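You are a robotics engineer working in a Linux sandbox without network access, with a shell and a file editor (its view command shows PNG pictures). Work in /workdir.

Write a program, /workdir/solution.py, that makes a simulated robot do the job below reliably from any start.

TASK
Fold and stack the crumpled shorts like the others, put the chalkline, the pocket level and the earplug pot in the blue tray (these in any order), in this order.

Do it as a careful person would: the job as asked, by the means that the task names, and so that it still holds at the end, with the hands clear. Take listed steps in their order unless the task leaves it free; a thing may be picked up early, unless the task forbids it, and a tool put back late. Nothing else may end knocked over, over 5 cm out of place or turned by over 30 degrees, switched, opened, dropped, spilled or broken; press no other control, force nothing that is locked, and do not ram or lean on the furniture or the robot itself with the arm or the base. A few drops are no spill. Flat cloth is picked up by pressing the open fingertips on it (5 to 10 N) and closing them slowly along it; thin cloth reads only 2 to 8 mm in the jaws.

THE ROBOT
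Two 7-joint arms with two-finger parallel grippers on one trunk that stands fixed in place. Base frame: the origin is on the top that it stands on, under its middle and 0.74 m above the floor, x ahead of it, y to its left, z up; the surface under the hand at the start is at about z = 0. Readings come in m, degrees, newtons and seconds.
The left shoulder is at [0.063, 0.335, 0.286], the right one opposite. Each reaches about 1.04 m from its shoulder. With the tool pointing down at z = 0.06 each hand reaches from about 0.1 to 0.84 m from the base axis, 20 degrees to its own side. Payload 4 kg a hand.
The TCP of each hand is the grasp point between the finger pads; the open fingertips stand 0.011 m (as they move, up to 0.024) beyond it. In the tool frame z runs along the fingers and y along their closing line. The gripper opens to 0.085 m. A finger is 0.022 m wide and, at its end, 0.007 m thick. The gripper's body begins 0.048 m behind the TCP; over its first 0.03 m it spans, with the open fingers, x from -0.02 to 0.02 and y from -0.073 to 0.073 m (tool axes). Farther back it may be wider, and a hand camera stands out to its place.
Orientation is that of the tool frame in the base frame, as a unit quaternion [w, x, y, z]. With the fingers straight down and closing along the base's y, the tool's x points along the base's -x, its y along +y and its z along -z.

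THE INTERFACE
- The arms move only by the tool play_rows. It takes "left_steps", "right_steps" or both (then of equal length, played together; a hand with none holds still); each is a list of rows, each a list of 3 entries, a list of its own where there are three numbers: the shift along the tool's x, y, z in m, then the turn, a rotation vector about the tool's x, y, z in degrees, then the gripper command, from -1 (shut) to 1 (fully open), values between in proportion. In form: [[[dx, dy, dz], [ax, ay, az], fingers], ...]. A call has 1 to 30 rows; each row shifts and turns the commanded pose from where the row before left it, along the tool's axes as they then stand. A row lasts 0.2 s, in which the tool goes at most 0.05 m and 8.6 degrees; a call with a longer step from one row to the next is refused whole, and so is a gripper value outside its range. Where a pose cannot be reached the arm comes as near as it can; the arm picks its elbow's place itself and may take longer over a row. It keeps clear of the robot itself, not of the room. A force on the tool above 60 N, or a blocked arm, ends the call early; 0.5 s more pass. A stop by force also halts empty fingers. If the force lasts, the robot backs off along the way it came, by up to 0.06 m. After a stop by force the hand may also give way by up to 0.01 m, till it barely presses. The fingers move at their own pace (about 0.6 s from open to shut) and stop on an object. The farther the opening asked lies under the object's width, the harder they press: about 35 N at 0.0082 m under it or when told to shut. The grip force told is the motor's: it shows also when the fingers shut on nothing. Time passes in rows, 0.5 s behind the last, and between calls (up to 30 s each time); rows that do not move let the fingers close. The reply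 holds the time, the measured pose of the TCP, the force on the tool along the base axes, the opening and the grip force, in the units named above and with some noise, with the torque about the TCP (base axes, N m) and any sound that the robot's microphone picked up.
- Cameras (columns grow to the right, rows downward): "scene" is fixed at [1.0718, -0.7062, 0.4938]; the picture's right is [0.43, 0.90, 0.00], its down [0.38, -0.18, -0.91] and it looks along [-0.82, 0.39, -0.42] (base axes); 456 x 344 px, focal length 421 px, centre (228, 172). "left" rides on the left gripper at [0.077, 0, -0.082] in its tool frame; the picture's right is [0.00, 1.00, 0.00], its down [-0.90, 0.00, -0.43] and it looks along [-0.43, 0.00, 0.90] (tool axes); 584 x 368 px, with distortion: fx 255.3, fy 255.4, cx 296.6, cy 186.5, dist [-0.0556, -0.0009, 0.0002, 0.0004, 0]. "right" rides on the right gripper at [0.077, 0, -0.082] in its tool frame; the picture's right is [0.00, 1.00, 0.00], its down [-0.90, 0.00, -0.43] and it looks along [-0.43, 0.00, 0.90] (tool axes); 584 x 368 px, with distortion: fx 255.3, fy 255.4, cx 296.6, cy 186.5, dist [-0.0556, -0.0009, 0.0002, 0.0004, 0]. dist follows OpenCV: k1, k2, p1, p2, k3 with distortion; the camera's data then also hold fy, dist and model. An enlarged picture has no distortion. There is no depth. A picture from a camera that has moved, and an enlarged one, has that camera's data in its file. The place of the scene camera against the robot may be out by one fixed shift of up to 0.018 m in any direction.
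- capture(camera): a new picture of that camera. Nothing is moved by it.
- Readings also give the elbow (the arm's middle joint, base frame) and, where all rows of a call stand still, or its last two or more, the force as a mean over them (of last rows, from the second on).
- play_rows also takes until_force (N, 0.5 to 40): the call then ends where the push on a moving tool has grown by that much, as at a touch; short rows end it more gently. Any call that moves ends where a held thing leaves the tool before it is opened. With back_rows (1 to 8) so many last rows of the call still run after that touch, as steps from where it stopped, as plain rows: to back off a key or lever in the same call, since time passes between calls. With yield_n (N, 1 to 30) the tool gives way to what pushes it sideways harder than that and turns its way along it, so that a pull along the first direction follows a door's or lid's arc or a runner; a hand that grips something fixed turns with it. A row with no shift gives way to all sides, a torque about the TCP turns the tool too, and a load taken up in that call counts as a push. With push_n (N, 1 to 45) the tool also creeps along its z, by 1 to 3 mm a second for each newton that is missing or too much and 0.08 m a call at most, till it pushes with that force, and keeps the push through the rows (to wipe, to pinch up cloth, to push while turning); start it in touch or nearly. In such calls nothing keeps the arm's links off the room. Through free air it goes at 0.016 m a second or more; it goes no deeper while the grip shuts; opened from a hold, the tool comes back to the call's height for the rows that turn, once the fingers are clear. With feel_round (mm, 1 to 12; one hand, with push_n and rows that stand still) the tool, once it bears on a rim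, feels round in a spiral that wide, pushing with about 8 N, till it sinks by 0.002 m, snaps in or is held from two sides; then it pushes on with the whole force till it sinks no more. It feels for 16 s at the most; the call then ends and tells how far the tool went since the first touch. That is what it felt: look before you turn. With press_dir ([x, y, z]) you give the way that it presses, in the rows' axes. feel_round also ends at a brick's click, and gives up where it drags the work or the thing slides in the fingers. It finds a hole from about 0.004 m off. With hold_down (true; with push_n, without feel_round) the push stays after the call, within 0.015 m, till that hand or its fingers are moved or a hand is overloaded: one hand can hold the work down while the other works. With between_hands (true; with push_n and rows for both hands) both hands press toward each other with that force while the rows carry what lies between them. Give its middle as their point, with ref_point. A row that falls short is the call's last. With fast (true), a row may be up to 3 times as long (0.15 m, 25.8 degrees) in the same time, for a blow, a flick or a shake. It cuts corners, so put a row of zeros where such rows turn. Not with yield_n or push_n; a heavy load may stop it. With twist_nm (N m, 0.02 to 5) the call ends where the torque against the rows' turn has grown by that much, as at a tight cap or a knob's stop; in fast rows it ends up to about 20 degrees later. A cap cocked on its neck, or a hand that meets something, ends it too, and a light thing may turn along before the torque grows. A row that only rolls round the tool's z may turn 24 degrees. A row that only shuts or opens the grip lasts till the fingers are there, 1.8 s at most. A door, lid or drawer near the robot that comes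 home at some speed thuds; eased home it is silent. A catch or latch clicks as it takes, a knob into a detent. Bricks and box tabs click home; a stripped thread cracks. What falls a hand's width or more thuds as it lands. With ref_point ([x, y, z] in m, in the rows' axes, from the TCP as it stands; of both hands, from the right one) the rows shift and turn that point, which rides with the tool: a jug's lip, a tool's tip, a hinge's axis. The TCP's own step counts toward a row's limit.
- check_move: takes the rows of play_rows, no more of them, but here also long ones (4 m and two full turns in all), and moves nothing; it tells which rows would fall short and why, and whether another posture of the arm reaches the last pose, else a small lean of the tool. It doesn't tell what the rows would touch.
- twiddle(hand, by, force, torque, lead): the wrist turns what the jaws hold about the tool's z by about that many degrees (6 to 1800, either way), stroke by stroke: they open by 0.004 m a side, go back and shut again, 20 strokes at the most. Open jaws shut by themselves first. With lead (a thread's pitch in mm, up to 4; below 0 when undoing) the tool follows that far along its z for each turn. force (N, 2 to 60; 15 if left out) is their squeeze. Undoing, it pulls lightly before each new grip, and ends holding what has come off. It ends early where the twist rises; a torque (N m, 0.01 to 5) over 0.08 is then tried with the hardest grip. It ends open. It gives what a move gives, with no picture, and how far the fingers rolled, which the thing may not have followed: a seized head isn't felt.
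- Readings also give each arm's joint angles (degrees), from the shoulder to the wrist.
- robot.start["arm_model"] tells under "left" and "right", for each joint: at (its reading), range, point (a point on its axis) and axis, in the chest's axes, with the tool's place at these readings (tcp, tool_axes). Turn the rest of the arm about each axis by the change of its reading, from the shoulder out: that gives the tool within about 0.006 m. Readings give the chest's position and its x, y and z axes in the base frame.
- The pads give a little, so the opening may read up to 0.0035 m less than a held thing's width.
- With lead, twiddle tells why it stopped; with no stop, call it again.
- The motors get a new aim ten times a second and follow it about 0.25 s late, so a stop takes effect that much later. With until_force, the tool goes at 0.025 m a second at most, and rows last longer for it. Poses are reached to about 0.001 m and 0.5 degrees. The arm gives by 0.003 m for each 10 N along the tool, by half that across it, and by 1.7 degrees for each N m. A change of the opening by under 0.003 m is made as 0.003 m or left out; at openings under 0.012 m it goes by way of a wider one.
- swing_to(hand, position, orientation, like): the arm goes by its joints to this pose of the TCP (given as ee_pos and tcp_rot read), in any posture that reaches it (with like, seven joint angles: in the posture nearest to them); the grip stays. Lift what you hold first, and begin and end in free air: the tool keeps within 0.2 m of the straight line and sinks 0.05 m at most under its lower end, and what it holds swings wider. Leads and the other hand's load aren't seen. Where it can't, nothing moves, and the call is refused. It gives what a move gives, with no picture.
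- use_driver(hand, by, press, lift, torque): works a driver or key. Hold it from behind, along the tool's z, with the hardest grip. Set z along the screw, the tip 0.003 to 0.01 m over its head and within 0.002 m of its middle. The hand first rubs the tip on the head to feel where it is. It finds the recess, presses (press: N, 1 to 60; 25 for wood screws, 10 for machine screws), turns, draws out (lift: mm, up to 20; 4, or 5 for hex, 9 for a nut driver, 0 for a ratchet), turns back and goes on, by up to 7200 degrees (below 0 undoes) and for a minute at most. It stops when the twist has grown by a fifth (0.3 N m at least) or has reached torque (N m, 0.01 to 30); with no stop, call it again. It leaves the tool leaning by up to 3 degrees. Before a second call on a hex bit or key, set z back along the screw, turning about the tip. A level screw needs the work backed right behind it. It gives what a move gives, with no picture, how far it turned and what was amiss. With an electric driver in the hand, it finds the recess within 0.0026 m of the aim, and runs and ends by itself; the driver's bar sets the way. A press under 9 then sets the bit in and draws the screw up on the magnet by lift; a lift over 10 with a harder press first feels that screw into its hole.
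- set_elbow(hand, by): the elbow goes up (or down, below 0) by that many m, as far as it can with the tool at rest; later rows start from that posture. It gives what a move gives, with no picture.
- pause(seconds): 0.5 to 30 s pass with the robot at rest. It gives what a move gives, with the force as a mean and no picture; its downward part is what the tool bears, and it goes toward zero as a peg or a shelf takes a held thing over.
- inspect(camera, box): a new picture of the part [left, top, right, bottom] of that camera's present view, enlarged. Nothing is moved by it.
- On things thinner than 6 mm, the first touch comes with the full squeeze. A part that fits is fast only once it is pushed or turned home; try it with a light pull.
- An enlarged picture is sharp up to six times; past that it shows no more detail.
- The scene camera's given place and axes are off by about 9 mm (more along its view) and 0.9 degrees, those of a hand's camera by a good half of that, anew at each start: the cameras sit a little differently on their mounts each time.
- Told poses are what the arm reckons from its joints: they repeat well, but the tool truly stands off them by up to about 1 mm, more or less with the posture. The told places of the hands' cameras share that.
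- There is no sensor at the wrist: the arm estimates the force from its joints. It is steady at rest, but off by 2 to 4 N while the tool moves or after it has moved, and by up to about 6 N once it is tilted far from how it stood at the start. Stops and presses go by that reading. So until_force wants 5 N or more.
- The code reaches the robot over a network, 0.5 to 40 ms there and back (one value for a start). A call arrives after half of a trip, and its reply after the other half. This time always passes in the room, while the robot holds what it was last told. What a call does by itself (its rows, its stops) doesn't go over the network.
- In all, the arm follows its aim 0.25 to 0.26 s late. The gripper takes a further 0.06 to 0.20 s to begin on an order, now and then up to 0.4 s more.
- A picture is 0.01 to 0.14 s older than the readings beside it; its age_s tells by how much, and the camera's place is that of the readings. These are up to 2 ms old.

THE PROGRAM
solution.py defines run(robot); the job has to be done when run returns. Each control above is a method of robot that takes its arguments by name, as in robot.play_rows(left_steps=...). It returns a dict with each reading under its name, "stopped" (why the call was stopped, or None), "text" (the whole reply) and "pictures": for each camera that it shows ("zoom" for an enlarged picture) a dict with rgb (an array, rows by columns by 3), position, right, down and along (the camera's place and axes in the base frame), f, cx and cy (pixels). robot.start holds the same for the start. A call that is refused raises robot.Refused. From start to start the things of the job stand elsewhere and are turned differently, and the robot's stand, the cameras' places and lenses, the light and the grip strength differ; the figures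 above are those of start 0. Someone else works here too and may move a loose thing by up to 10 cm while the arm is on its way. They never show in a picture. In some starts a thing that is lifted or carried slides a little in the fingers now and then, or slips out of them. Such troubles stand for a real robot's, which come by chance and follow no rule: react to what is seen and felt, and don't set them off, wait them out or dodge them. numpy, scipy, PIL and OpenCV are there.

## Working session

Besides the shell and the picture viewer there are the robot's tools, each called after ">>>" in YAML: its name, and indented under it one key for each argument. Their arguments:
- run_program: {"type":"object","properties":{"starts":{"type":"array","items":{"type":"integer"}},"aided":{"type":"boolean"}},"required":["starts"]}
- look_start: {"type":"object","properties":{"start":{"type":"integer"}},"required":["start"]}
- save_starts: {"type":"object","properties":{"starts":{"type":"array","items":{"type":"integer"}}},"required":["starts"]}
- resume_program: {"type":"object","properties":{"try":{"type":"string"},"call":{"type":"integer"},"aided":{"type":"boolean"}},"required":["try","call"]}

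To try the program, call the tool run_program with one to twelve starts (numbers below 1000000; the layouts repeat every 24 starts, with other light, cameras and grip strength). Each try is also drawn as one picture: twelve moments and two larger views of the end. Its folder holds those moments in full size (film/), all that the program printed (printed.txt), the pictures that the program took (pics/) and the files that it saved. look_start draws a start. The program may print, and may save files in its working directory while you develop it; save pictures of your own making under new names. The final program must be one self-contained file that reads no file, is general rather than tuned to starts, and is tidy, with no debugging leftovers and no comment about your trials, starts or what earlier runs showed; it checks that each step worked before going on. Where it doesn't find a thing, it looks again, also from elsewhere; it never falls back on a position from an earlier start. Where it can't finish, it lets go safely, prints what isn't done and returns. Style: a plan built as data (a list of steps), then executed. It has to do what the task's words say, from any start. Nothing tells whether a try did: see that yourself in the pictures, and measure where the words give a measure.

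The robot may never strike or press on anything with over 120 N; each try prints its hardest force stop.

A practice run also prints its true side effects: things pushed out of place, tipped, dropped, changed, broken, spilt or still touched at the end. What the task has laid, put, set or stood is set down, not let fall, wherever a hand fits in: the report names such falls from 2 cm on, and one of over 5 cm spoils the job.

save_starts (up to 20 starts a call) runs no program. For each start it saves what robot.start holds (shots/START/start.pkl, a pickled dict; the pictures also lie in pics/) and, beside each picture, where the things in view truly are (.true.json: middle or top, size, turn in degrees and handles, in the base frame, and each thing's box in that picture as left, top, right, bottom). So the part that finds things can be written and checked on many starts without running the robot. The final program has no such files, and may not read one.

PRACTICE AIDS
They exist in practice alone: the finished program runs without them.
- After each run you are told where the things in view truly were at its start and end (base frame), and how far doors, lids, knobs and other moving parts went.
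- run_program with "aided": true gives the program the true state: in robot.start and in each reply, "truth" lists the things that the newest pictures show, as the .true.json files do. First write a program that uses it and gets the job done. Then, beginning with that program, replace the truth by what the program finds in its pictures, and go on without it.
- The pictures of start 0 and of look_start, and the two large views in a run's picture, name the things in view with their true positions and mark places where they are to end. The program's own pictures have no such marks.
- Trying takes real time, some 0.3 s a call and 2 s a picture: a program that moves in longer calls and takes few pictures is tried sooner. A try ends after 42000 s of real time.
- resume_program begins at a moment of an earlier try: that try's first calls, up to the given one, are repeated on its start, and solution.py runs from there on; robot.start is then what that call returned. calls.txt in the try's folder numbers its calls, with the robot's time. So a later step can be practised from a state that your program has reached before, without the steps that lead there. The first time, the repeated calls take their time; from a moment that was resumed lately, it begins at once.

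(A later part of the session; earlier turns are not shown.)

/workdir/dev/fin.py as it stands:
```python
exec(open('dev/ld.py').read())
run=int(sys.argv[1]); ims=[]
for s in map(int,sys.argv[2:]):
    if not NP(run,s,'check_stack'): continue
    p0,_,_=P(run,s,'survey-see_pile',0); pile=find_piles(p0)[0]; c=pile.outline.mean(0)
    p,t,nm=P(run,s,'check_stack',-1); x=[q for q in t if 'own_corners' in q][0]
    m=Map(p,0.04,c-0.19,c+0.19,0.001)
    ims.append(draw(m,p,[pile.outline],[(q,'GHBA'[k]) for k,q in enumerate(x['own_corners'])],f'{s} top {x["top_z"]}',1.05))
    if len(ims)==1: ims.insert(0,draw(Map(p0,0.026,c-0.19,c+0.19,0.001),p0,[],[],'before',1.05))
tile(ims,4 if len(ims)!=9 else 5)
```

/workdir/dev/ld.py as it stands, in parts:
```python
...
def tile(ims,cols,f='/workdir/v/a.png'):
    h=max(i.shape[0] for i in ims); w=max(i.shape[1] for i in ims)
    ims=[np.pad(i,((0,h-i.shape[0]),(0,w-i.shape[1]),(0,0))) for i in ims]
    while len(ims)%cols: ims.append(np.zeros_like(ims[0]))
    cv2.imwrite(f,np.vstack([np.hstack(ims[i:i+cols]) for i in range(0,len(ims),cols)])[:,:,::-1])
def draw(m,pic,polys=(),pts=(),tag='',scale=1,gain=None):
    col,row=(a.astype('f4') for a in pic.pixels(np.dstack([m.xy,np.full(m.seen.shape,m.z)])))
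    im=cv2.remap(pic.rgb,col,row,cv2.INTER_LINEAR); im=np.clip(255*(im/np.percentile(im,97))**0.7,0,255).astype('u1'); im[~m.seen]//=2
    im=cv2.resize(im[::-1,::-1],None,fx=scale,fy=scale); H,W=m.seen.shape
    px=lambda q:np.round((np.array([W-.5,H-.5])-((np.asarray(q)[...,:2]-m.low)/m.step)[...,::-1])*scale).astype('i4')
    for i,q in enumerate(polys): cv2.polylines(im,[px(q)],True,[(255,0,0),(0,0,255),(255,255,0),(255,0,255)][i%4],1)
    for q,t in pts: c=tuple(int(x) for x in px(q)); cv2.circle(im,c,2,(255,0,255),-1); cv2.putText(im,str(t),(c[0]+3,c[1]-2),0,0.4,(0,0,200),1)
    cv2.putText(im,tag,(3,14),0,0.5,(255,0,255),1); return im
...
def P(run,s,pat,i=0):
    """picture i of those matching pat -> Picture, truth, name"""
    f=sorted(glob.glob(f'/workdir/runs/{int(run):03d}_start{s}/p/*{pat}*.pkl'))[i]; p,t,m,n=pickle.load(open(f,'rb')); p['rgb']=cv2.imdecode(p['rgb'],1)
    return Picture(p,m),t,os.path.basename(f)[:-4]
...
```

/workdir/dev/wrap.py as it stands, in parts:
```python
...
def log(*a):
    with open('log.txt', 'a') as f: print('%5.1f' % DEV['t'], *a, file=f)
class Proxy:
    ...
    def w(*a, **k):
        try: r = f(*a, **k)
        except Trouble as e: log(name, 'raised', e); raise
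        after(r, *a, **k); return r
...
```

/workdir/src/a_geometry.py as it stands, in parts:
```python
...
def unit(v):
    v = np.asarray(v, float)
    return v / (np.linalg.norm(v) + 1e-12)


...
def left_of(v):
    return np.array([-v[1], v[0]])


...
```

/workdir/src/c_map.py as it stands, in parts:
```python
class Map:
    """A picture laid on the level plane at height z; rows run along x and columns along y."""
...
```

>>> run_program:
  starts: [28,35,45,46,42,27,24,38,40,41,30,44]
  aided: true

```text
start 28: the program ran to its end; ended at 421 s after 178 calls; force stops 0; side effects: none; picture: runs/016_start28/film.png
truly, at the start (base frame, m): green work shorts middle [0.566, -0.799, 0.033], its own corners (two of the hem, then the upper outer ends) [[0.617, -0.787, 0.001], [0.568, -0.68, 0.001], [0.463, -0.709, 0.003], [0.494, -0.857, 0.003]], the middle of its top edge [0.521, -0.733, 0.001], 18% lying open; chalkline middle [0.232, -0.094, 0.023], turned 8.0 degrees; blue tray top [0.272, 0.042, 0.013], turned 2.0 degrees; pocket level middle [0.254, -0.212, 0.019], turned -82.0 degrees; earplug pot middle [0.318, -0.1, 0.029], turned 151.0 degrees; folded green shorts middle [0.544, -0.007, 0.024], turned 91.0 degrees; folded green shorts middle [0.563, 0.008, 0.008], turned 89.0 degrees; blue tray middle [0.272, 0.042, 0.029], turned 2.0 degrees; pocket job board middle [0.274, -0.043, 0.005], turned 2.0 degrees
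truly, at the end (base frame, m): green work shorts middle [0.552, -0.037, 0.043], its own corners (two of the hem, then the upper outer ends) [[0.478, 0.137, 0.034], [0.493, 0.101, 0.033], [0.415, 0.002, 0.067], [0.404, 0.013, 0.046]], the middle of its top edge [0.412, -0.159, 0.042], 30% lying open; chalkline middle [0.315, 0.019, 0.027], turned 93.0 degrees; blue tray top [0.272, 0.042, 0.013], turned 2.0 degrees; pocket level middle [0.236, 0.07, 0.023], turned 2.0 degrees; earplug pot middle [0.239, 0.011, 0.033], turned 151.0 degrees

start 35: the program ran to its end; ended at 88 s after 27 calls; force stops 0; side effects: none; picture: runs/016_start35/film.png
truly, at the start (base frame, m): green work shorts middle [0.581, -0.848, 0.033], its own corners (two of the hem, then the upper outer ends) [[0.63, -0.866, 0.001], [0.647, -0.749, 0.001], [0.543, -0.716, 0.003], [0.489, -0.858, 0.003]], the middle of its top edge [0.579, -0.768, 0.001], 18% lying open; chalkline middle [0.236, -0.09, 0.023], turned 6.0 degrees; blue tray top [0.28, 0.045, 0.013], turned 0.0 degrees; pocket level middle [0.201, -0.208, 0.019], turned 112.0 degrees; earplug pot middle [0.319, -0.12, 0.029], turned -178.0 degrees; folded green shorts middle [0.544, -0.006, 0.024], turned 91.0 degrees; folded green shorts middle [0.563, 0.008, 0.008], turned 89.0 degrees; pocket job board middle [0.28, -0.04, 0.005], turned 0.0 degrees; blue tray middle [0.28, 0.045, 0.029], turned 0.0 degrees
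truly, at the end (base frame, m): green work shorts middle [0.581, -0.848, 0.033], its own corners (two of the hem, then the upper outer ends) [[0.63, -0.866, 0.001], [0.647, -0.749, 0.001], [0.543, -0.716, 0.003], [0.489, -0.858, 0.003]], the middle of its top edge [0.579, -0.768, 0.001], 18% lying open; chalkline middle [0.236, -0.09, 0.023], turned 6.0 degrees; blue tray top [0.28, 0.045, 0.013], turned 0.0 degrees; pocket level middle [0.201, -0.208, 0.019], turned 112.0 degrees; earplug pot middle [0.319, -0.12, 0.029], turned -178.0 degrees
Stopped: the right camera cannot get over [ 0.56 -0.84]. Not done: free the waistband of the crumpled shorts; spread the shorts; lay waist corner on waist corner; lay hem on hem; fold the shorts across, onto the pile; see that they lie like the others; put the chalkline in the blue tray; put the pocket level in the blue tray; put the earplug pot in the blue tray; take the hands clear.

start 45: the program ran to its end; ended at 438 s after 180 calls; force stops 0; side effects: none; picture: runs/016_start45/film.png
truly, at the start (base frame, m): green work shorts middle [0.397, -0.746, 0.033], its own corners (two of the hem, then the upper outer ends) [[0.449, -0.748, 0.001], [0.43, -0.632, 0.001], [0.321, -0.632, 0.003], [0.313, -0.784, 0.003]], the middle of its top edge [0.37, -0.671, 0.001], 18% lying open; chalkline middle [0.136, 0.01, 0.023], turned 6.0 degrees; pocket level middle [0.211, -0.118, 0.018], turned -74.0 degrees; earplug pot middle [0.216, -0.015, 0.029], turned 172.0 degrees; folded green shorts middle [0.444, 0.094, 0.024], turned 91.0 degrees; folded green shorts middle [0.463, 0.108, 0.008], turned 89.0 degrees
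truly, at the end (base frame, m): green work shorts middle [0.455, 0.07, 0.043], its own corners (two of the hem, then the upper outer ends) [[0.384, 0.235, 0.045], [0.398, 0.217, 0.033], [0.31, 0.104, 0.058], [0.309, 0.119, 0.045]], the middle of its top edge [0.319, -0.055, 0.041], 30% lying open; chalkline middle [0.221, 0.165, 0.027], turned 90.0 degrees; blue tray top [0.18, 0.145, 0.013], turned 0.0 degrees; pocket level middle [0.144, 0.116, 0.023], turned 0.0 degrees; earplug pot middle [0.145, 0.167, 0.033], turned 171.0 degrees

start 46: the program ran to its end; ended at 441 s after 178 calls; force stops 0; side effects: none; picture: runs/016_start46/film.png
truly, at the start (base frame, m): green work shorts middle [0.504, -0.808, 0.033], its own corners (two of the hem, then the upper outer ends) [[0.556, -0.818, 0.001], [0.555, -0.7, 0.001], [0.447, -0.683, 0.003], [0.415, -0.831, 0.003]], the middle of its top edge [0.49, -0.729, 0.001], 18% lying open; chalkline middle [0.105, -0.056, 0.021], turned -158.0 degrees; blue tray top [0.23, 0.095, 0.013], turned 0.0 degrees; pocket level middle [0.136, -0.133, 0.019], turned -174.0 degrees; earplug pot middle [0.298, -0.075, 0.029], turned 0.0 degrees; folded green shorts middle [0.494, 0.043, 0.024], turned 91.0 degrees; folded green shorts middle [0.513, 0.058, 0.008], turned 89.0 degrees; pocket job board middle [0.23, 0.01, 0.005], turned 0.0 degrees; blue tray middle [0.23, 0.095, 0.029], turned 0.0 degrees
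truly, at the end (base frame, m): green work shorts middle [0.511, 0.007, 0.043], its own corners (two of the hem, then the upper outer ends) [[0.445, 0.16, 0.035], [0.474, 0.153, 0.034], [0.368, 0.056, 0.066], [0.362, 0.042, 0.041]], the middle of its top edge [0.368, -0.109, 0.052], 29% lying open; chalkline middle [0.272, 0.071, 0.027], turned -90.0 degrees; blue tray top [0.23, 0.095, 0.013], turned 0.0 degrees; pocket level middle [0.197, 0.126, 0.023], turned -180.0 degrees; earplug pot middle [0.193, 0.061, 0.033], turned 0.0 degrees

start 42: the program ran to its end; ended at 421 s after 176 calls; force stops 0; side effects: none; picture: runs/016_start42/film.png
truly, at the start (base frame, m): green work shorts middle [0.516, -0.754, 0.033], its own corners (two of the hem, then the upper outer ends) [[0.563, -0.778, 0.001], [0.593, -0.663, 0.001], [0.493, -0.618, 0.003], [0.423, -0.753, 0.003]], the middle of its top edge [0.523, -0.675, 0.001], 18% lying open; chalkline middle [0.212, -0.005, 0.023], turned 2.0 degrees; blue tray top [0.265, 0.127, 0.013], turned -4.0 degrees; pocket level middle [0.192, -0.108, 0.019], turned 70.0 degrees; earplug pot middle [0.321, -0.047, 0.029], turned -4.0 degrees; folded green shorts middle [0.544, 0.093, 0.024], turned 91.0 degrees; folded green shorts middle [0.563, 0.108, 0.008], turned 89.0 degrees; pocket job board middle [0.259, 0.042, 0.005], turned -4.0 degrees; blue tray middle [0.265, 0.127, 0.029], turned -4.0 degrees
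truly, at the end (base frame, m): green work shorts middle [0.555, 0.068, 0.043], its own corners (two of the hem, then the upper outer ends) [[0.478, 0.234, 0.034], [0.499, 0.203, 0.034], [0.414, 0.114, 0.055], [0.403, 0.11, 0.043]], the middle of its top edge [0.415, -0.054, 0.051], 30% lying open; chalkline middle [0.222, 0.15, 0.027], turned 86.0 degrees; blue tray top [0.265, 0.127, 0.013], turned -4.0 degrees; pocket level middle [0.297, 0.092, 0.023], turned -4.0 degrees; earplug pot middle [0.303, 0.149, 0.033], turned -8.0 degrees

start 27: the program ran to its end; ended at 386 s after 175 calls; force stops 0; side effects: none; picture: runs/016_start27/film.png
truly, at the start (base frame, m): green work shorts middle [0.568, -0.731, 0.033], its own corners (two of the hem, then the upper outer ends) [[0.62, -0.728, 0.001], [0.589, -0.613, 0.001], [0.481, -0.624, 0.003], [0.487, -0.776, 0.003]], the middle of its top edge [0.534, -0.658, 0.001], 18% lying open; chalkline middle [0.169, 0.01, 0.023], turned 25.0 degrees; blue tray top [0.272, 0.138, 0.013], turned -1.0 degrees; pocket level middle [0.216, -0.11, 0.019], turned 117.0 degrees; earplug pot middle [0.336, -0.033, 0.029], turned -1.0 degrees; folded green shorts middle [0.544, 0.1, 0.024], turned 90.0 degrees; folded green shorts middle [0.564, 0.113, 0.008], turned 87.0 degrees; pocket job board middle [0.27, 0.053, 0.005], turned -1.0 degrees; blue tray middle [0.272, 0.138, 0.029], turned -1.0 degrees
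truly, at the end (base frame, m): green work shorts middle [0.556, 0.077, 0.042], its own corners (two of the hem, then the upper outer ends) [[0.478, 0.246, 0.042], [0.5, 0.224, 0.033], [0.419, 0.128, 0.048], [0.415, 0.115, 0.038]], the middle of its top edge [0.415, -0.043, 0.051], 30% lying open; chalkline middle [0.313, 0.121, 0.027], turned 89.0 degrees; blue tray top [0.272, 0.138, 0.013], turned -1.0 degrees; pocket level middle [0.252, 0.172, 0.023], turned 179.0 degrees; earplug pot middle [0.231, 0.106, 0.033], turned -2.0 degrees

start 24: the program ran to its end; ended at 412 s after 178 calls; force stops 0; side effects: none; picture: runs/016_start24/film.png
truly, at the start (base frame, m): green work shorts middle [0.526, -0.709, 0.033], its own corners (two of the hem, then the upper outer ends) [[0.579, -0.704, 0.001], [0.544, -0.591, 0.001], [0.436, -0.606, 0.003], [0.447, -0.757, 0.003]], the middle of its top edge [0.49, -0.638, 0.001], 18% lying open; chalkline middle [0.224, -0.023, 0.023], turned -97.0 degrees; blue tray top [0.23, 0.195, 0.013], turned 0.0 degrees; pocket level middle [0.129, -0.033, 0.019], turned 173.0 degrees; earplug pot middle [0.106, 0.038, 0.025], turned 72.0 degrees; folded green shorts middle [0.494, 0.144, 0.024], turned 91.0 degrees; folded green shorts middle [0.513, 0.158, 0.008], turned 89.0 degrees; pocket job board middle [0.23, 0.11, 0.005], turned 0.0 degrees; blue tray middle [0.23, 0.195, 0.029], turned 0.0 degrees
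truly, at the end (base frame, m): green work shorts middle [0.507, 0.119, 0.043], its own corners (two of the hem, then the upper outer ends) [[0.43, 0.275, 0.034], [0.456, 0.256, 0.039], [0.369, 0.173, 0.055], [0.361, 0.175, 0.047]], the middle of its top edge [0.362, 0.003, 0.046], 30% lying open; chalkline middle [0.272, 0.212, 0.027], turned -90.0 degrees; blue tray top [0.23, 0.195, 0.013], turned 0.0 degrees; pocket level middle [0.196, 0.162, 0.023], turned -180.0 degrees; earplug pot middle [0.192, 0.229, 0.033], turned 107.0 degrees

start 38: the program ran to its end; ended at 418 s after 181 calls; force stops 0; side effects: none; picture: runs/016_start38/film.png
truly, at the start (base frame, m): green work shorts middle [0.558, -0.558, 0.033], its own corners (two of the hem, then the upper outer ends) [[0.603, -0.586, 0.001], [0.643, -0.475, 0.001], [0.548, -0.421, 0.003], [0.466, -0.549, 0.003]], the middle of its top edge [0.572, -0.48, 0.001], 18% lying open; chalkline middle [0.165, 0.125, 0.023], turned -58.0 degrees; blue tray top [0.27, 0.369, 0.013], turned 2.0 degrees; pocket level middle [0.308, 0.116, 0.019], turned -100.0 degrees; earplug pot middle [0.12, 0.201, 0.02], turned 96.0 degrees; folded green shorts middle [0.544, 0.294, 0.024], turned 91.0 degrees; folded green shorts middle [0.563, 0.308, 0.008], turned 89.0 degrees; pocket job board middle [0.272, 0.284, 0.005], turned 2.0 degrees; blue tray middle [0.27, 0.369, 0.029], turned 2.0 degrees
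truly, at the end (base frame, m): green work shorts middle [0.561, 0.268, 0.042], its own corners (two of the hem, then the upper outer ends) [[0.474, 0.421, 0.048], [0.501, 0.422, 0.033], [0.418, 0.306, 0.049], [0.413, 0.286, 0.036]], the middle of its top edge [0.429, 0.135, 0.05], 30% lying open; chalkline middle [0.313, 0.345, 0.027], turned -88.0 degrees; blue tray top [0.27, 0.369, 0.013], turned 2.0 degrees; pocket level middle [0.219, 0.347, 0.023], turned -88.0 degrees; earplug pot middle [0.265, 0.407, 0.034], turned 1.0 degrees; blue tray middle [0.27, 0.369, 0.029], turned 2.0 degrees; folded green shorts middle [0.544, 0.294, 0.024], turned 91.0 degrees; folded green shorts middle [0.563, 0.308, 0.008], turned 89.0 degrees; pocket job board middle [0.272, 0.284, 0.005], turned 2.0 degrees

start 40: the program ran to its end; ended at 404 s after 178 calls; force stops 0; side effects: none; picture: runs/016_start40/film.png
truly, at the start (base frame, m): green work shorts middle [0.495, -0.502, 0.033], its own corners (two of the hem, then the upper outer ends) [[0.546, -0.513, 0.001], [0.548, -0.395, 0.001], [0.441, -0.375, 0.003], [0.405, -0.522, 0.003]], the middle of its top edge [0.483, -0.423, 0.001], 18% lying open; chalkline middle [0.225, 0.225, 0.023], turned 10.0 degrees; blue tray top [0.26, 0.362, 0.013], turned 4.0 degrees; pocket level middle [0.211, 0.135, 0.019], turned -116.0 degrees; earplug pot middle [0.315, 0.071, 0.02], turned -177.0 degrees; folded green shorts middle [0.544, 0.293, 0.024], turned 91.0 degrees; folded green shorts middle [0.563, 0.308, 0.008], turned 89.0 degrees; pocket job board middle [0.266, 0.278, 0.005], turned 4.0 degrees
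truly, at the end (base frame, m): green work shorts middle [0.563, 0.266, 0.042], its own corners (two of the hem, then the upper outer ends) [[0.492, 0.442, 0.038], [0.5, 0.414, 0.033], [0.424, 0.301, 0.05], [0.417, 0.306, 0.042]], the middle of its top edge [0.429, 0.138, 0.045], 30% lying open; chalkline middle [0.221, 0.335, 0.027], turned 4.0 degrees; blue tray top [0.26, 0.362, 0.013], turned 4.0 degrees; pocket level middle [0.281, 0.395, 0.023], turned 4.0 degrees; earplug pot middle [0.303, 0.335, 0.033], turned -175.0 degrees; blue tray middle [0.26, 0.362, 0.029], turned 4.0 degrees; folded green shorts middle [0.544, 0.293, 0.024], turned 91.0 degrees; folded green shorts middle [0.563, 0.308, 0.008], turned 89.0 degrees; pocket job board middle [0.266, 0.278, 0.005], turned 4.0 degrees

start 41: the program ran to its end; ended at 466 s after 209 calls; force stops 0; side effects: none; picture: runs/016_start41/film.png
truly, at the start (base frame, m): green work shorts middle [0.553, -0.565, 0.033], its own corners (two of the hem, then the upper outer ends) [[0.605, -0.572, 0.001], [0.596, -0.454, 0.001], [0.487, -0.445, 0.003], [0.466, -0.595, 0.003]], the middle of its top edge [0.533, -0.488, 0.001], 18% lying open; chalkline middle [0.246, 0.201, 0.023], turned 4.0 degrees; blue tray top [0.272, 0.324, 0.013], turned -2.0 degrees; pocket level middle [0.261, 0.087, 0.019], turned 172.0 degrees; earplug pot middle [0.334, 0.152, 0.029], turned -2.0 degrees; folded green shorts middle [0.544, 0.294, 0.024], turned 91.0 degrees; folded green shorts middle [0.563, 0.308, 0.008], turned 89.0 degrees; pocket job board middle [0.269, 0.239, 0.005], turned -2.0 degrees; blue tray middle [0.272, 0.324, 0.029], turned -2.0 degrees
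truly, at the end (base frame, m): green work shorts middle [0.559, 0.265, 0.042], its own corners (two of the hem, then the upper outer ends) [[0.476, 0.419, 0.035], [0.496, 0.39, 0.033], [0.42, 0.315, 0.056], [0.411, 0.321, 0.045]], the middle of its top edge [0.418, 0.15, 0.042], 29% lying open; chalkline middle [0.232, 0.327, 0.027], turned 88.0 degrees; blue tray top [0.272, 0.324, 0.013], turned -2.0 degrees; pocket level middle [0.308, 0.291, 0.023], turned 178.0 degrees; earplug pot middle [0.31, 0.354, 0.033], turned -6.0 degrees; blue tray middle [0.272, 0.324, 0.029], turned -2.0 degrees; folded green shorts middle [0.544, 0.294, 0.024], turned 91.0 degrees; folded green shorts middle [0.563, 0.308, 0.008], turned 89.0 degrees

start 30: the program ran to its end; ended at 403 s after 178 calls; force stops 0; side effects: none; picture: runs/016_start30/film.png
truly, at the start (base frame, m): green work shorts middle [0.561, -0.472, 0.033], its own corners (two of the hem, then the upper outer ends) [[0.613, -0.47, 0.001], [0.583, -0.355, 0.001], [0.474, -0.365, 0.003], [0.48, -0.517, 0.003]], the middle of its top edge [0.528, -0.4, 0.001], 18% lying open; chalkline middle [0.236, 0.21, 0.023], turned 6.0 degrees; blue tray top [0.28, 0.345, 0.013], turned 0.0 degrees; pocket level middle [0.179, 0.133, 0.019], turned -158.0 degrees; earplug pot middle [0.327, 0.192, 0.029], turned 77.0 degrees; folded green shorts middle [0.544, 0.294, 0.024], turned 91.0 degrees; folded green shorts middle [0.563, 0.308, 0.008], turned 89.0 degrees; pocket job board middle [0.28, 0.26, 0.005], turned 0.0 degrees; blue tray middle [0.28, 0.345, 0.029], turned 0.0 degrees
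truly, at the end (base frame, m): green work shorts middle [0.555, 0.271, 0.043], its own corners (two of the hem, then the upper outer ends) [[0.488, 0.449, 0.035], [0.502, 0.416, 0.034], [0.413, 0.314, 0.056], [0.407, 0.307, 0.043]], the middle of its top edge [0.413, 0.146, 0.05], 31% lying open; chalkline middle [0.236, 0.334, 0.027], turned 90.0 degrees; blue tray top [0.28, 0.345, 0.013], turned 0.0 degrees; pocket level middle [0.315, 0.312, 0.023], turned -180.0 degrees; earplug pot middle [0.309, 0.366, 0.033], turned 80.0 degrees; blue tray middle [0.28, 0.345, 0.029], turned 0.0 degrees; folded green shorts middle [0.544, 0.294, 0.024], turned 91.0 degrees; folded green shorts middle [0.563, 0.308, 0.008], turned 89.0 degrees; pocket job board middle [0.28, 0.26, 0.005], turned 0.0 degrees

start 44: the program ran to its end; ended at 384 s after 176 calls; force stops 0; side effects: none; picture: runs/016_start44/film.png
truly, at the start (base frame, m): green work shorts middle [0.521, -0.568, 0.033], its own corners (two of the hem, then the upper outer ends) [[0.573, -0.571, 0.001], [0.554, -0.454, 0.001], [0.445, -0.454, 0.003], [0.436, -0.605, 0.003]], the middle of its top edge [0.494, -0.493, 0.001], 18% lying open; chalkline middle [0.229, 0.21, 0.023], turned 9.0 degrees; blue tray top [0.266, 0.347, 0.013], turned 3.0 degrees; pocket level middle [0.214, 0.09, 0.019], turned -22.0 degrees; earplug pot middle [0.321, 0.109, 0.029], turned -145.0 degrees; pocket job board middle [0.271, 0.262, 0.005], turned 3.0 degrees; folded green shorts middle [0.544, 0.294, 0.024], turned 91.0 degrees; blue tray middle [0.266, 0.347, 0.029], turned 3.0 degrees; folded green shorts middle [0.563, 0.308, 0.008], turned 89.0 degrees
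truly, at the end (base frame, m): green work shorts middle [0.559, 0.264, 0.043], its own corners (two of the hem, then the upper outer ends) [[0.488, 0.435, 0.034], [0.501, 0.402, 0.033], [0.419, 0.316, 0.065], [0.411, 0.311, 0.046]], the middle of its top edge [0.411, 0.149, 0.055], 30% lying open; chalkline middle [0.225, 0.327, 0.027], turned 93.0 degrees; blue tray top [0.266, 0.347, 0.013], turned 3.0 degrees; pocket level middle [0.289, 0.378, 0.023], turned 3.0 degrees; earplug pot middle [0.299, 0.309, 0.033], turned -143.0 degrees; blue tray middle [0.266, 0.347, 0.029], turned 3.0 degrees; folded green shorts middle [0.544, 0.294, 0.024], turned 91.0 degrees; folded green shorts middle [0.563, 0.308, 0.008], turned 89.0 degrees; pocket job board middle [0.271, 0.262, 0.005], turned 3.0 degrees
```

```bash
cd /workdir && cp -r src src_016
S="28 45 46 42 27 24 38 40 41 30 44"; python3 dev/off.py 16 $S | cut -c1-250; for s in $S; do echo $s $(grep -E "faults" runs/016_start$s/log.txt | cut -c7-); grep -E "!!|row |REFUSED|heard" runs/016_start$s/log.txt | cut -c1-150 | head -5; done; sed -i "s/P(run,s,'check_stack',-1)/P(run,s,'check_stack',0)/" dev/fin.py dev/off.py; python3 dev/fin.py 16 $S
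```

```text
28 hangs 1 strokes 0 B-A [ -5 -12  32] G-A [465  84] | B-A [-1  6 20] H-G [ -2 -11  21] A-neck [ -4 158] 
     final G [-66 143] H [-51 107] B [-129    8] A [-140   19] neck [-132 -153] rect [[-66, 143], [-132, -153], [123, -159], [127, 100]] sil x+ 136 y- -163 y+ 146 top 0.067
45 hangs 1 strokes 0 B-A [ 7 -2 27] G-A [459  86] | B-A [2 5 7] H-G [-2  1 16] A-neck [ -9 161] 
     final G [-60 142] H [-46 124] B [-134   11] A [-135   26] neck [-125 -148] rect [[-59, 152], [-122, -152], [125, -151], [112, 122]] sil x+ 134 y- -153 y+ 152 top 0.068
46 hangs 1 strokes 0 B-A [-9 -1 25] G-A [464  82] | B-A [-8 13 11] H-G [ 0 21 12] A-neck [  8 138] 
     final G [-49 116] H [-20 109] B [-126   12] A [-132   -2] neck [-126 -153] rect [[-48, 129], [-125, -162], [128, -156], [133, 96]] sil x+ 147 y- -165 y+ 139 top 0.071
42 hangs 1 strokes 0 B-A [-3  1 19] G-A [463  77] | B-A [ 0  7 10] H-G [ -3 -12   4] A-neck [-11 155] 
     final G [-66 141] H [-45 110] B [-130   21] A [-141   17] neck [-129 -147] rect [[-67, 145], [-130, -153], [132, -142], [126, 113]] sil x+ 134 y- -156 y+ 145 top 0.069
27 hangs 1 strokes 0 B-A [-7  6 16] G-A [465  81] | B-A [ 0 13  8] H-G [  7 -14  14] A-neck [  5 152] 
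     final G [-66 146] H [-44 124] B [-125   28] A [-129   15] neck [-129 -143] rect [[-129, -145], [122, -158], [128, 111], [-66, 146]] sil x+ 132 y- -156 y+ 146 top 0.063
24 hangs 1 strokes 0 B-A [ 3  2 26] G-A [462  93] | B-A [ 2 11  7] H-G [-11   3  10] A-neck [-16 155] 
     final G [-64 132] H [-38 113] B [-125   30] A [-133   32] neck [-132 -140] rect [[-132, -140], [128, -153], [122, 115], [-63, 146]] sil x+ 137 y- -158 y+ 139 top 0.069
38 hangs 1 strokes 0 B-A [-14   3  14] G-A [467  55] | B-A [-2 11 12] H-G [ 1  6 14] A-neck [  5 154] 
     final G [-70 127] H [-43 128] B [-126   12] A [-131   -8] neck [-115 -159] rect [[-71, 131], [-113, -163], [136, -150], [124, 119]] sil x+ 142 y- -162 y+ 137 top 0.065
40 hangs 1 strokes 0 B-A [-12  -4  15] G-A [468  65] | B-A [-1  4 11] H-G [  4 -20  14] A-neck [  1 158] 
     final G [-52 148] H [-44 120] B [-120    7] A [-127   12] neck [-115 -156] rect [[-51, 149], [-114, -158], [130, -154], [120, 126]] sil x+ 143 y- -158 y+ 153 top 0.069
41 hangs 1 strokes 0 B-A [-3 -4 25] G-A [459  89] | B-A [-1  1 13] H-G [-7  1 14] A-neck [-12 162] 
     final G [-68 125] H [-48  96] B [-124   21] A [-133   27] neck [-126 -144] rect [[-69, 137], [-124, -146], [134, -152], [117, 113]] sil x+ 142 y- -158 y+ 138 top 0.066
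30 hangs 1 strokes 0 B-A [-12   2  24] G-A [463  86] | B-A [-7 11 11] H-G [-11 -15  13] A-neck [ -2 157] 
     final G [-56 155] H [-42 122] B [-131   20] A [-137   13] neck [-131 -148] rect [[-56, 155], [-129, -151], [125, -146], [115, 124]] sil x+ 132 y- -157 y+ 152 top 0.069
44 hangs 1 strokes 0 B-A [-6  6 21] G-A [462  94] | B-A [-3 13  6] H-G [ -3 -20  15] A-neck [ -8 144] 
     final G [-56 142] H [-43 109] B [-125   23] A [-133   18] neck [-133 -144] rect [[-133, -147], [135, -154], [118, 124], [-55, 144]] sil x+ 145 y- -162 y+ 143 top 0.071
28 faults 0.012 0.154
45 faults 0.011 0.134
365.7 REFUSED swing_to it found no way there; nothing moved [ 0.42 -0.58  0.32]
365.7 !! Refused it found no way there; nothing moved
46 faults 0.014 0.134
42 faults 0.011 0.141
27 faults 0.013 0.137
24 faults 0.007 0.146
38 faults 0.010 0.114
40 faults 0.008 0.151
41 faults 0.007 0.150
320.4 STOP play_rows stopped in row 5 (left hand): the held thing left the tool; the commanded pose is now the 
320.4 heard thud
320.4 pick raised stopped in row 5 (left hand): the held thing left the tool; the commanded pose is now the measured one
320.4 !! Trouble stopped in row 5 (left hand): the held thing left the tool; the commanded pose is now the measured one
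349.1 !! Trouble the pocket level has been moved
30 faults 0.011 0.144
44 faults 0.011 0.139
```

View /workdir/v/a.png

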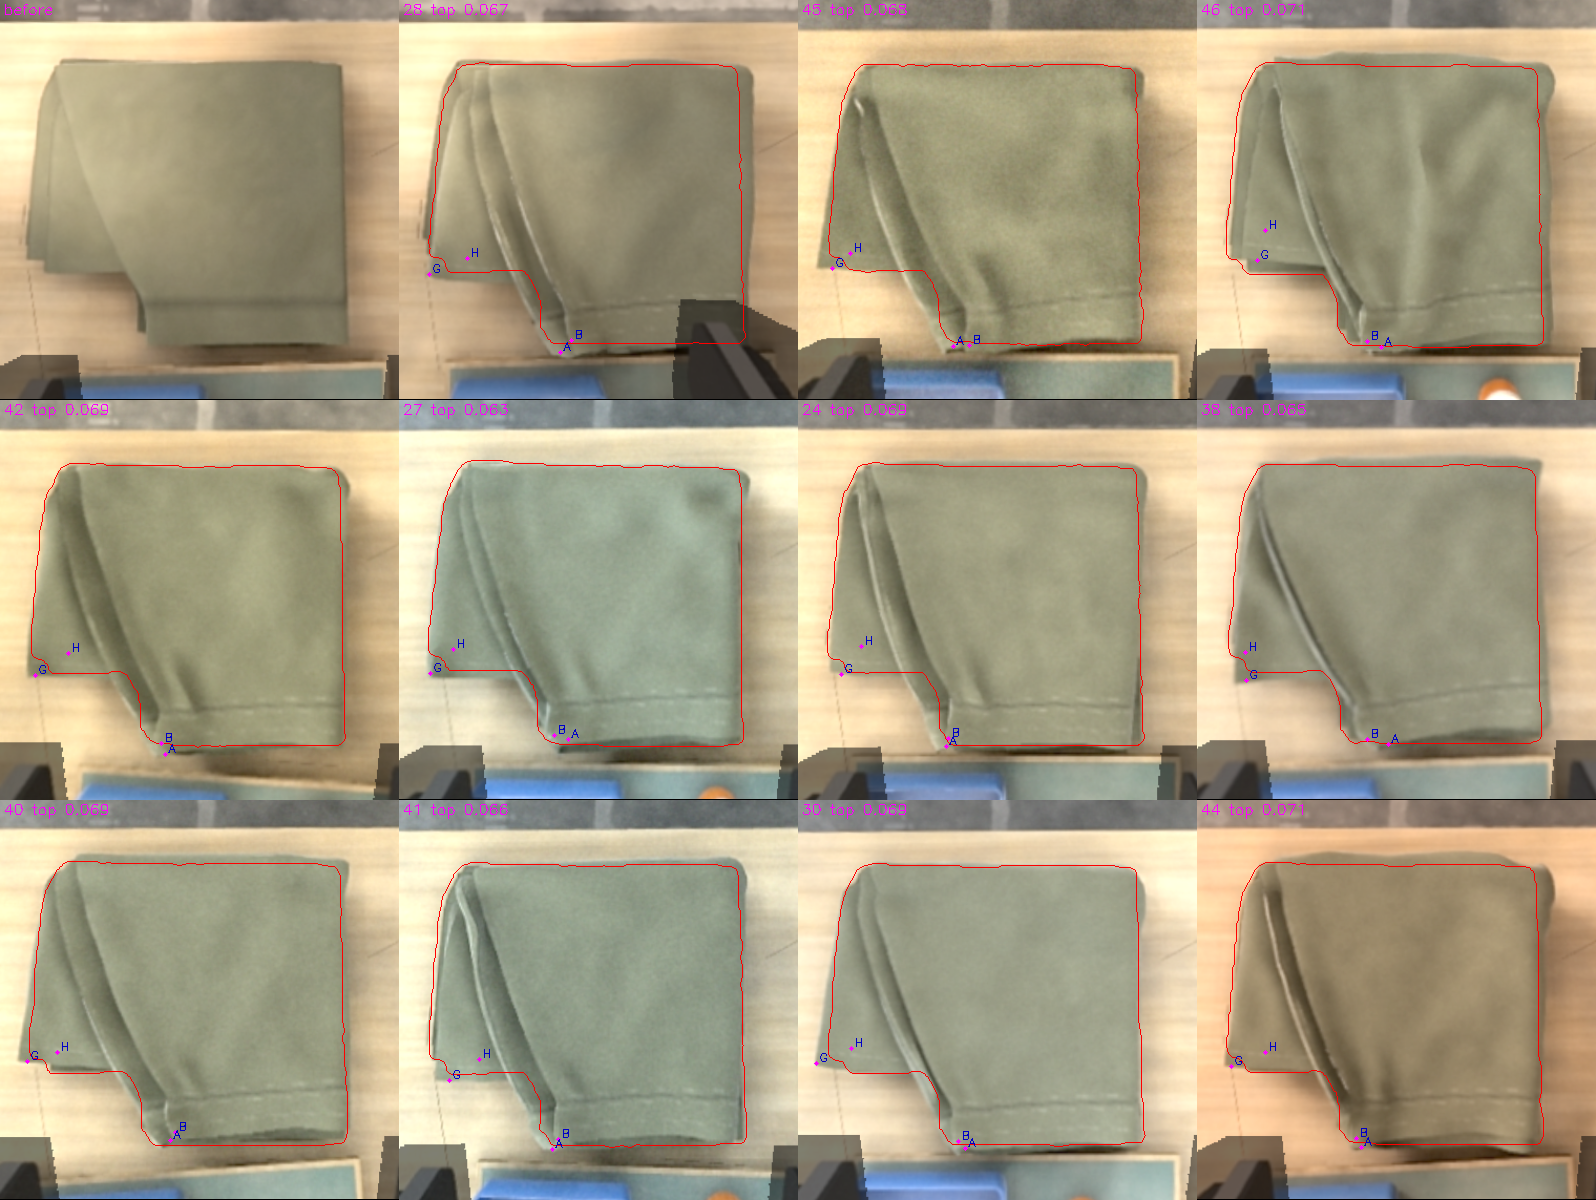

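```bash
cd /workdir && cat > dev/t1.py <<'E'
exec(open('dev/ld.py').read())
import re,ast
mm=lambda v:np.round(np.asarray(v)*1000).astype(int)
def own(t): return np.array([q for q in t if 'own_corners' in q][0]['own_corners'])
g=lambda l:[np.array(ast.literal_eval(x)) for x in re.findall(r"', (\[[^\]]*\])",l)]
ims=[]
for run,S in ((16,[28,42,27,40,30,44,45,46,24,38,41]),(15,[8,7,5,19,10,1,9,0,12])):
  for s in S:
    L=open(f'runs/0{run}_start{s}/log.txt').read().split('lay hem on hem')[1].split('\n')
    took=[l for l in L if 'took' in l][0]; car=[l for l in L if 'carried' in l][0]
    p,t,_=P(run,s,'join_hems-see_corner',0); o=own(t); o2=own(P(run,s,'stack-see_shorts',-1)[1])
    tk=g(took)[0]; cr=g(car)[0]; w=re.findall(r"\], (-?\d+), ([\d.]+), ([\d.]+)\)",took+car)
    side=unit(o[2,:2]-o[1,:2]); d=(tk-o[1])[:2]
    print(run,s,'hold along side/hem',mm([d@side,-d@left_of(side)]),'w',w[0][1],w[1][1],'turn',int(w[1][0])-int(w[0][0]),'yaw',w[1][0],'goal-G',mm(cr-o[0])[:2],'G moved',mm(o2[0]-o[0])[:2],'H-goal',mm(o2[1]-cr)[:2],'H-G',mm(o2[1]-o2[0]))
    if run==16:
        H=o[1,:2]; ims.append(draw(Map(p,0.005,H-0.06,H+0.06,0.001),p,[],[(tk,'R'),(H,'H')],f'{s}',1.2))
        p,_,_=P(run,s,'stack-see_shorts',-1); H=o2[0,:2]-[0.03,0.03]; ims.append(draw(Map(p,0.012,H-0.06,H+0.06,0.001),p,[],[(o2[0],'G'),(o2[1],'H')],f'{s}',1.2))
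tile(ims[0::2]+ims[1::2],11)
E
python3 dev/t1.py
```

```text
16 28 hold along side/hem [14  1] w 0.0023 0.0023 turn -76 yaw -63 goal-G [-10   3] G moved [11 30] H-goal [19 16] H-G [ -2 -11  21]
16 42 hold along side/hem [15  1] w 0.0025 0.0025 turn -66 yaw -57 goal-G [-12  12] G moved [10 30] H-goal [19  6] H-G [ -3 -12   4]
16 27 hold along side/hem [12 -2] w 0.0033 0.0033 turn -67 yaw -62 goal-G [-13   2] G moved [ 7 23] H-goal [27  7] H-G [  7 -14  14]
16 40 hold along side/hem [15  1] w 0.0033 0.0033 turn -71 yaw -61 goal-G [-8  3] G moved [17 37] H-goal [29 14] H-G [  4 -20  14]
16 30 hold along side/hem [15  0] w 0.0027 0.0024 turn -70 yaw -59 goal-G [-14   3] G moved [ 7 24] H-goal [10  6] H-G [-11 -15  13]
16 44 hold along side/hem [17  1] w 0.0032 0.0032 turn -71 yaw -64 goal-G [-9  2] G moved [14 36] H-goal [20 14] H-G [ -3 -20  15]
16 45 hold along side/hem [14  3] w 0.0035 0.0035 turn -59 yaw -53 goal-G [-13   8] G moved [10 28] H-goal [21 21] H-G [-2  1 16]
16 46 hold along side/hem [13  0] w 0.0031 0.0031 turn -52 yaw -50 goal-G [-15  14] G moved [ 8 12] H-goal [23 19] H-G [ 0 21 12]
16 24 hold along side/hem [13  0] w 0.0027 0.0027 turn -59 yaw -48 goal-G [-18  16] G moved [ 9 30] H-goal [16 17] H-G [-11   3  10]
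16 38 hold along side/hem [15  2] w 0.0032 0.0032 turn -56 yaw -53 goal-G [-12  14] G moved [12 25] H-goal [25 17] H-G [ 1  6 14]
16 41 hold along side/hem [15  3] w 0.0032 0.0032 turn -59 yaw -49 goal-G [-15  11] G moved [11 28] H-goal [19 18] H-G [-7  1 14]
15 8 hold along side/hem [11  4] w 0.0024 0.0024 turn -62 yaw -55 goal-G [4 6] G moved [12 36] H-goal [16 17] H-G [  8 -13   8]
15 7 hold along side/hem [15  4] w 0.0027 0.0027 turn -63 yaw -58 goal-G [1 0] G moved [16 38] H-goal [28 22] H-G [ 13 -16  15]
15 5 hold along side/hem [15  3] w 0.0025 0.0025 turn -72 yaw -65 goal-G [3 1] G moved [14 31] H-goal [21 13] H-G [ 10 -17  11]
15 19 hold along side/hem [14  0] w 0.0029 0.0032 turn -68 yaw -63 goal-G [-3  0] G moved [13 28] H-goal [29 13] H-G [ 13 -15  11]
15 10 hold along side/hem [13  2] w 0.0032 0.0032 turn -63 yaw -56 goal-G [-4  3] G moved [21 36] H-goal [34  9] H-G [  9 -24   7]
15 1 hold along side/hem [14  4] w 0.0031 0.0031 turn -60 yaw -57 goal-G [-6  2] G moved [12 35] H-goal [29 22] H-G [ 11 -11  18]
15 9 hold along side/hem [13  5] w 0.0032 0.0032 turn -56 yaw -50 goal-G [-4  9] G moved [12 24] H-goal [23 21] H-G [ 7  6 15]
15 0 hold along side/hem [12  0] w 0.0027 0.0027 turn -54 yaw -49 goal-G [-6  9] G moved [ 6 11] H-goal [ 9 10] H-G [-3  8 12]
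15 12 hold along side/hem [15  0] w 0.0032 0.0032 turn -56 yaw -50 goal-G [-12   3] G moved [ 6 15] H-goal [30 23] H-G [12 11 13]
```

```bash
cd /workdir; ls; wc -l src/*
```

```text
dev
mk.py
mont.py
mont2.py
pics
runs
shots
solution.py
src
src_016
start0
t.py
v
   84 src/a_geometry.py
  100 src/b_camera.py
   57 src/c_map.py
  159 src/d_cloth.py
  187 src/e_arms.py
  120 src/f_job.py
  282 src/g_fold.py
  185 src/h_things.py
   69 src/i_plan.py
 1243 total
```

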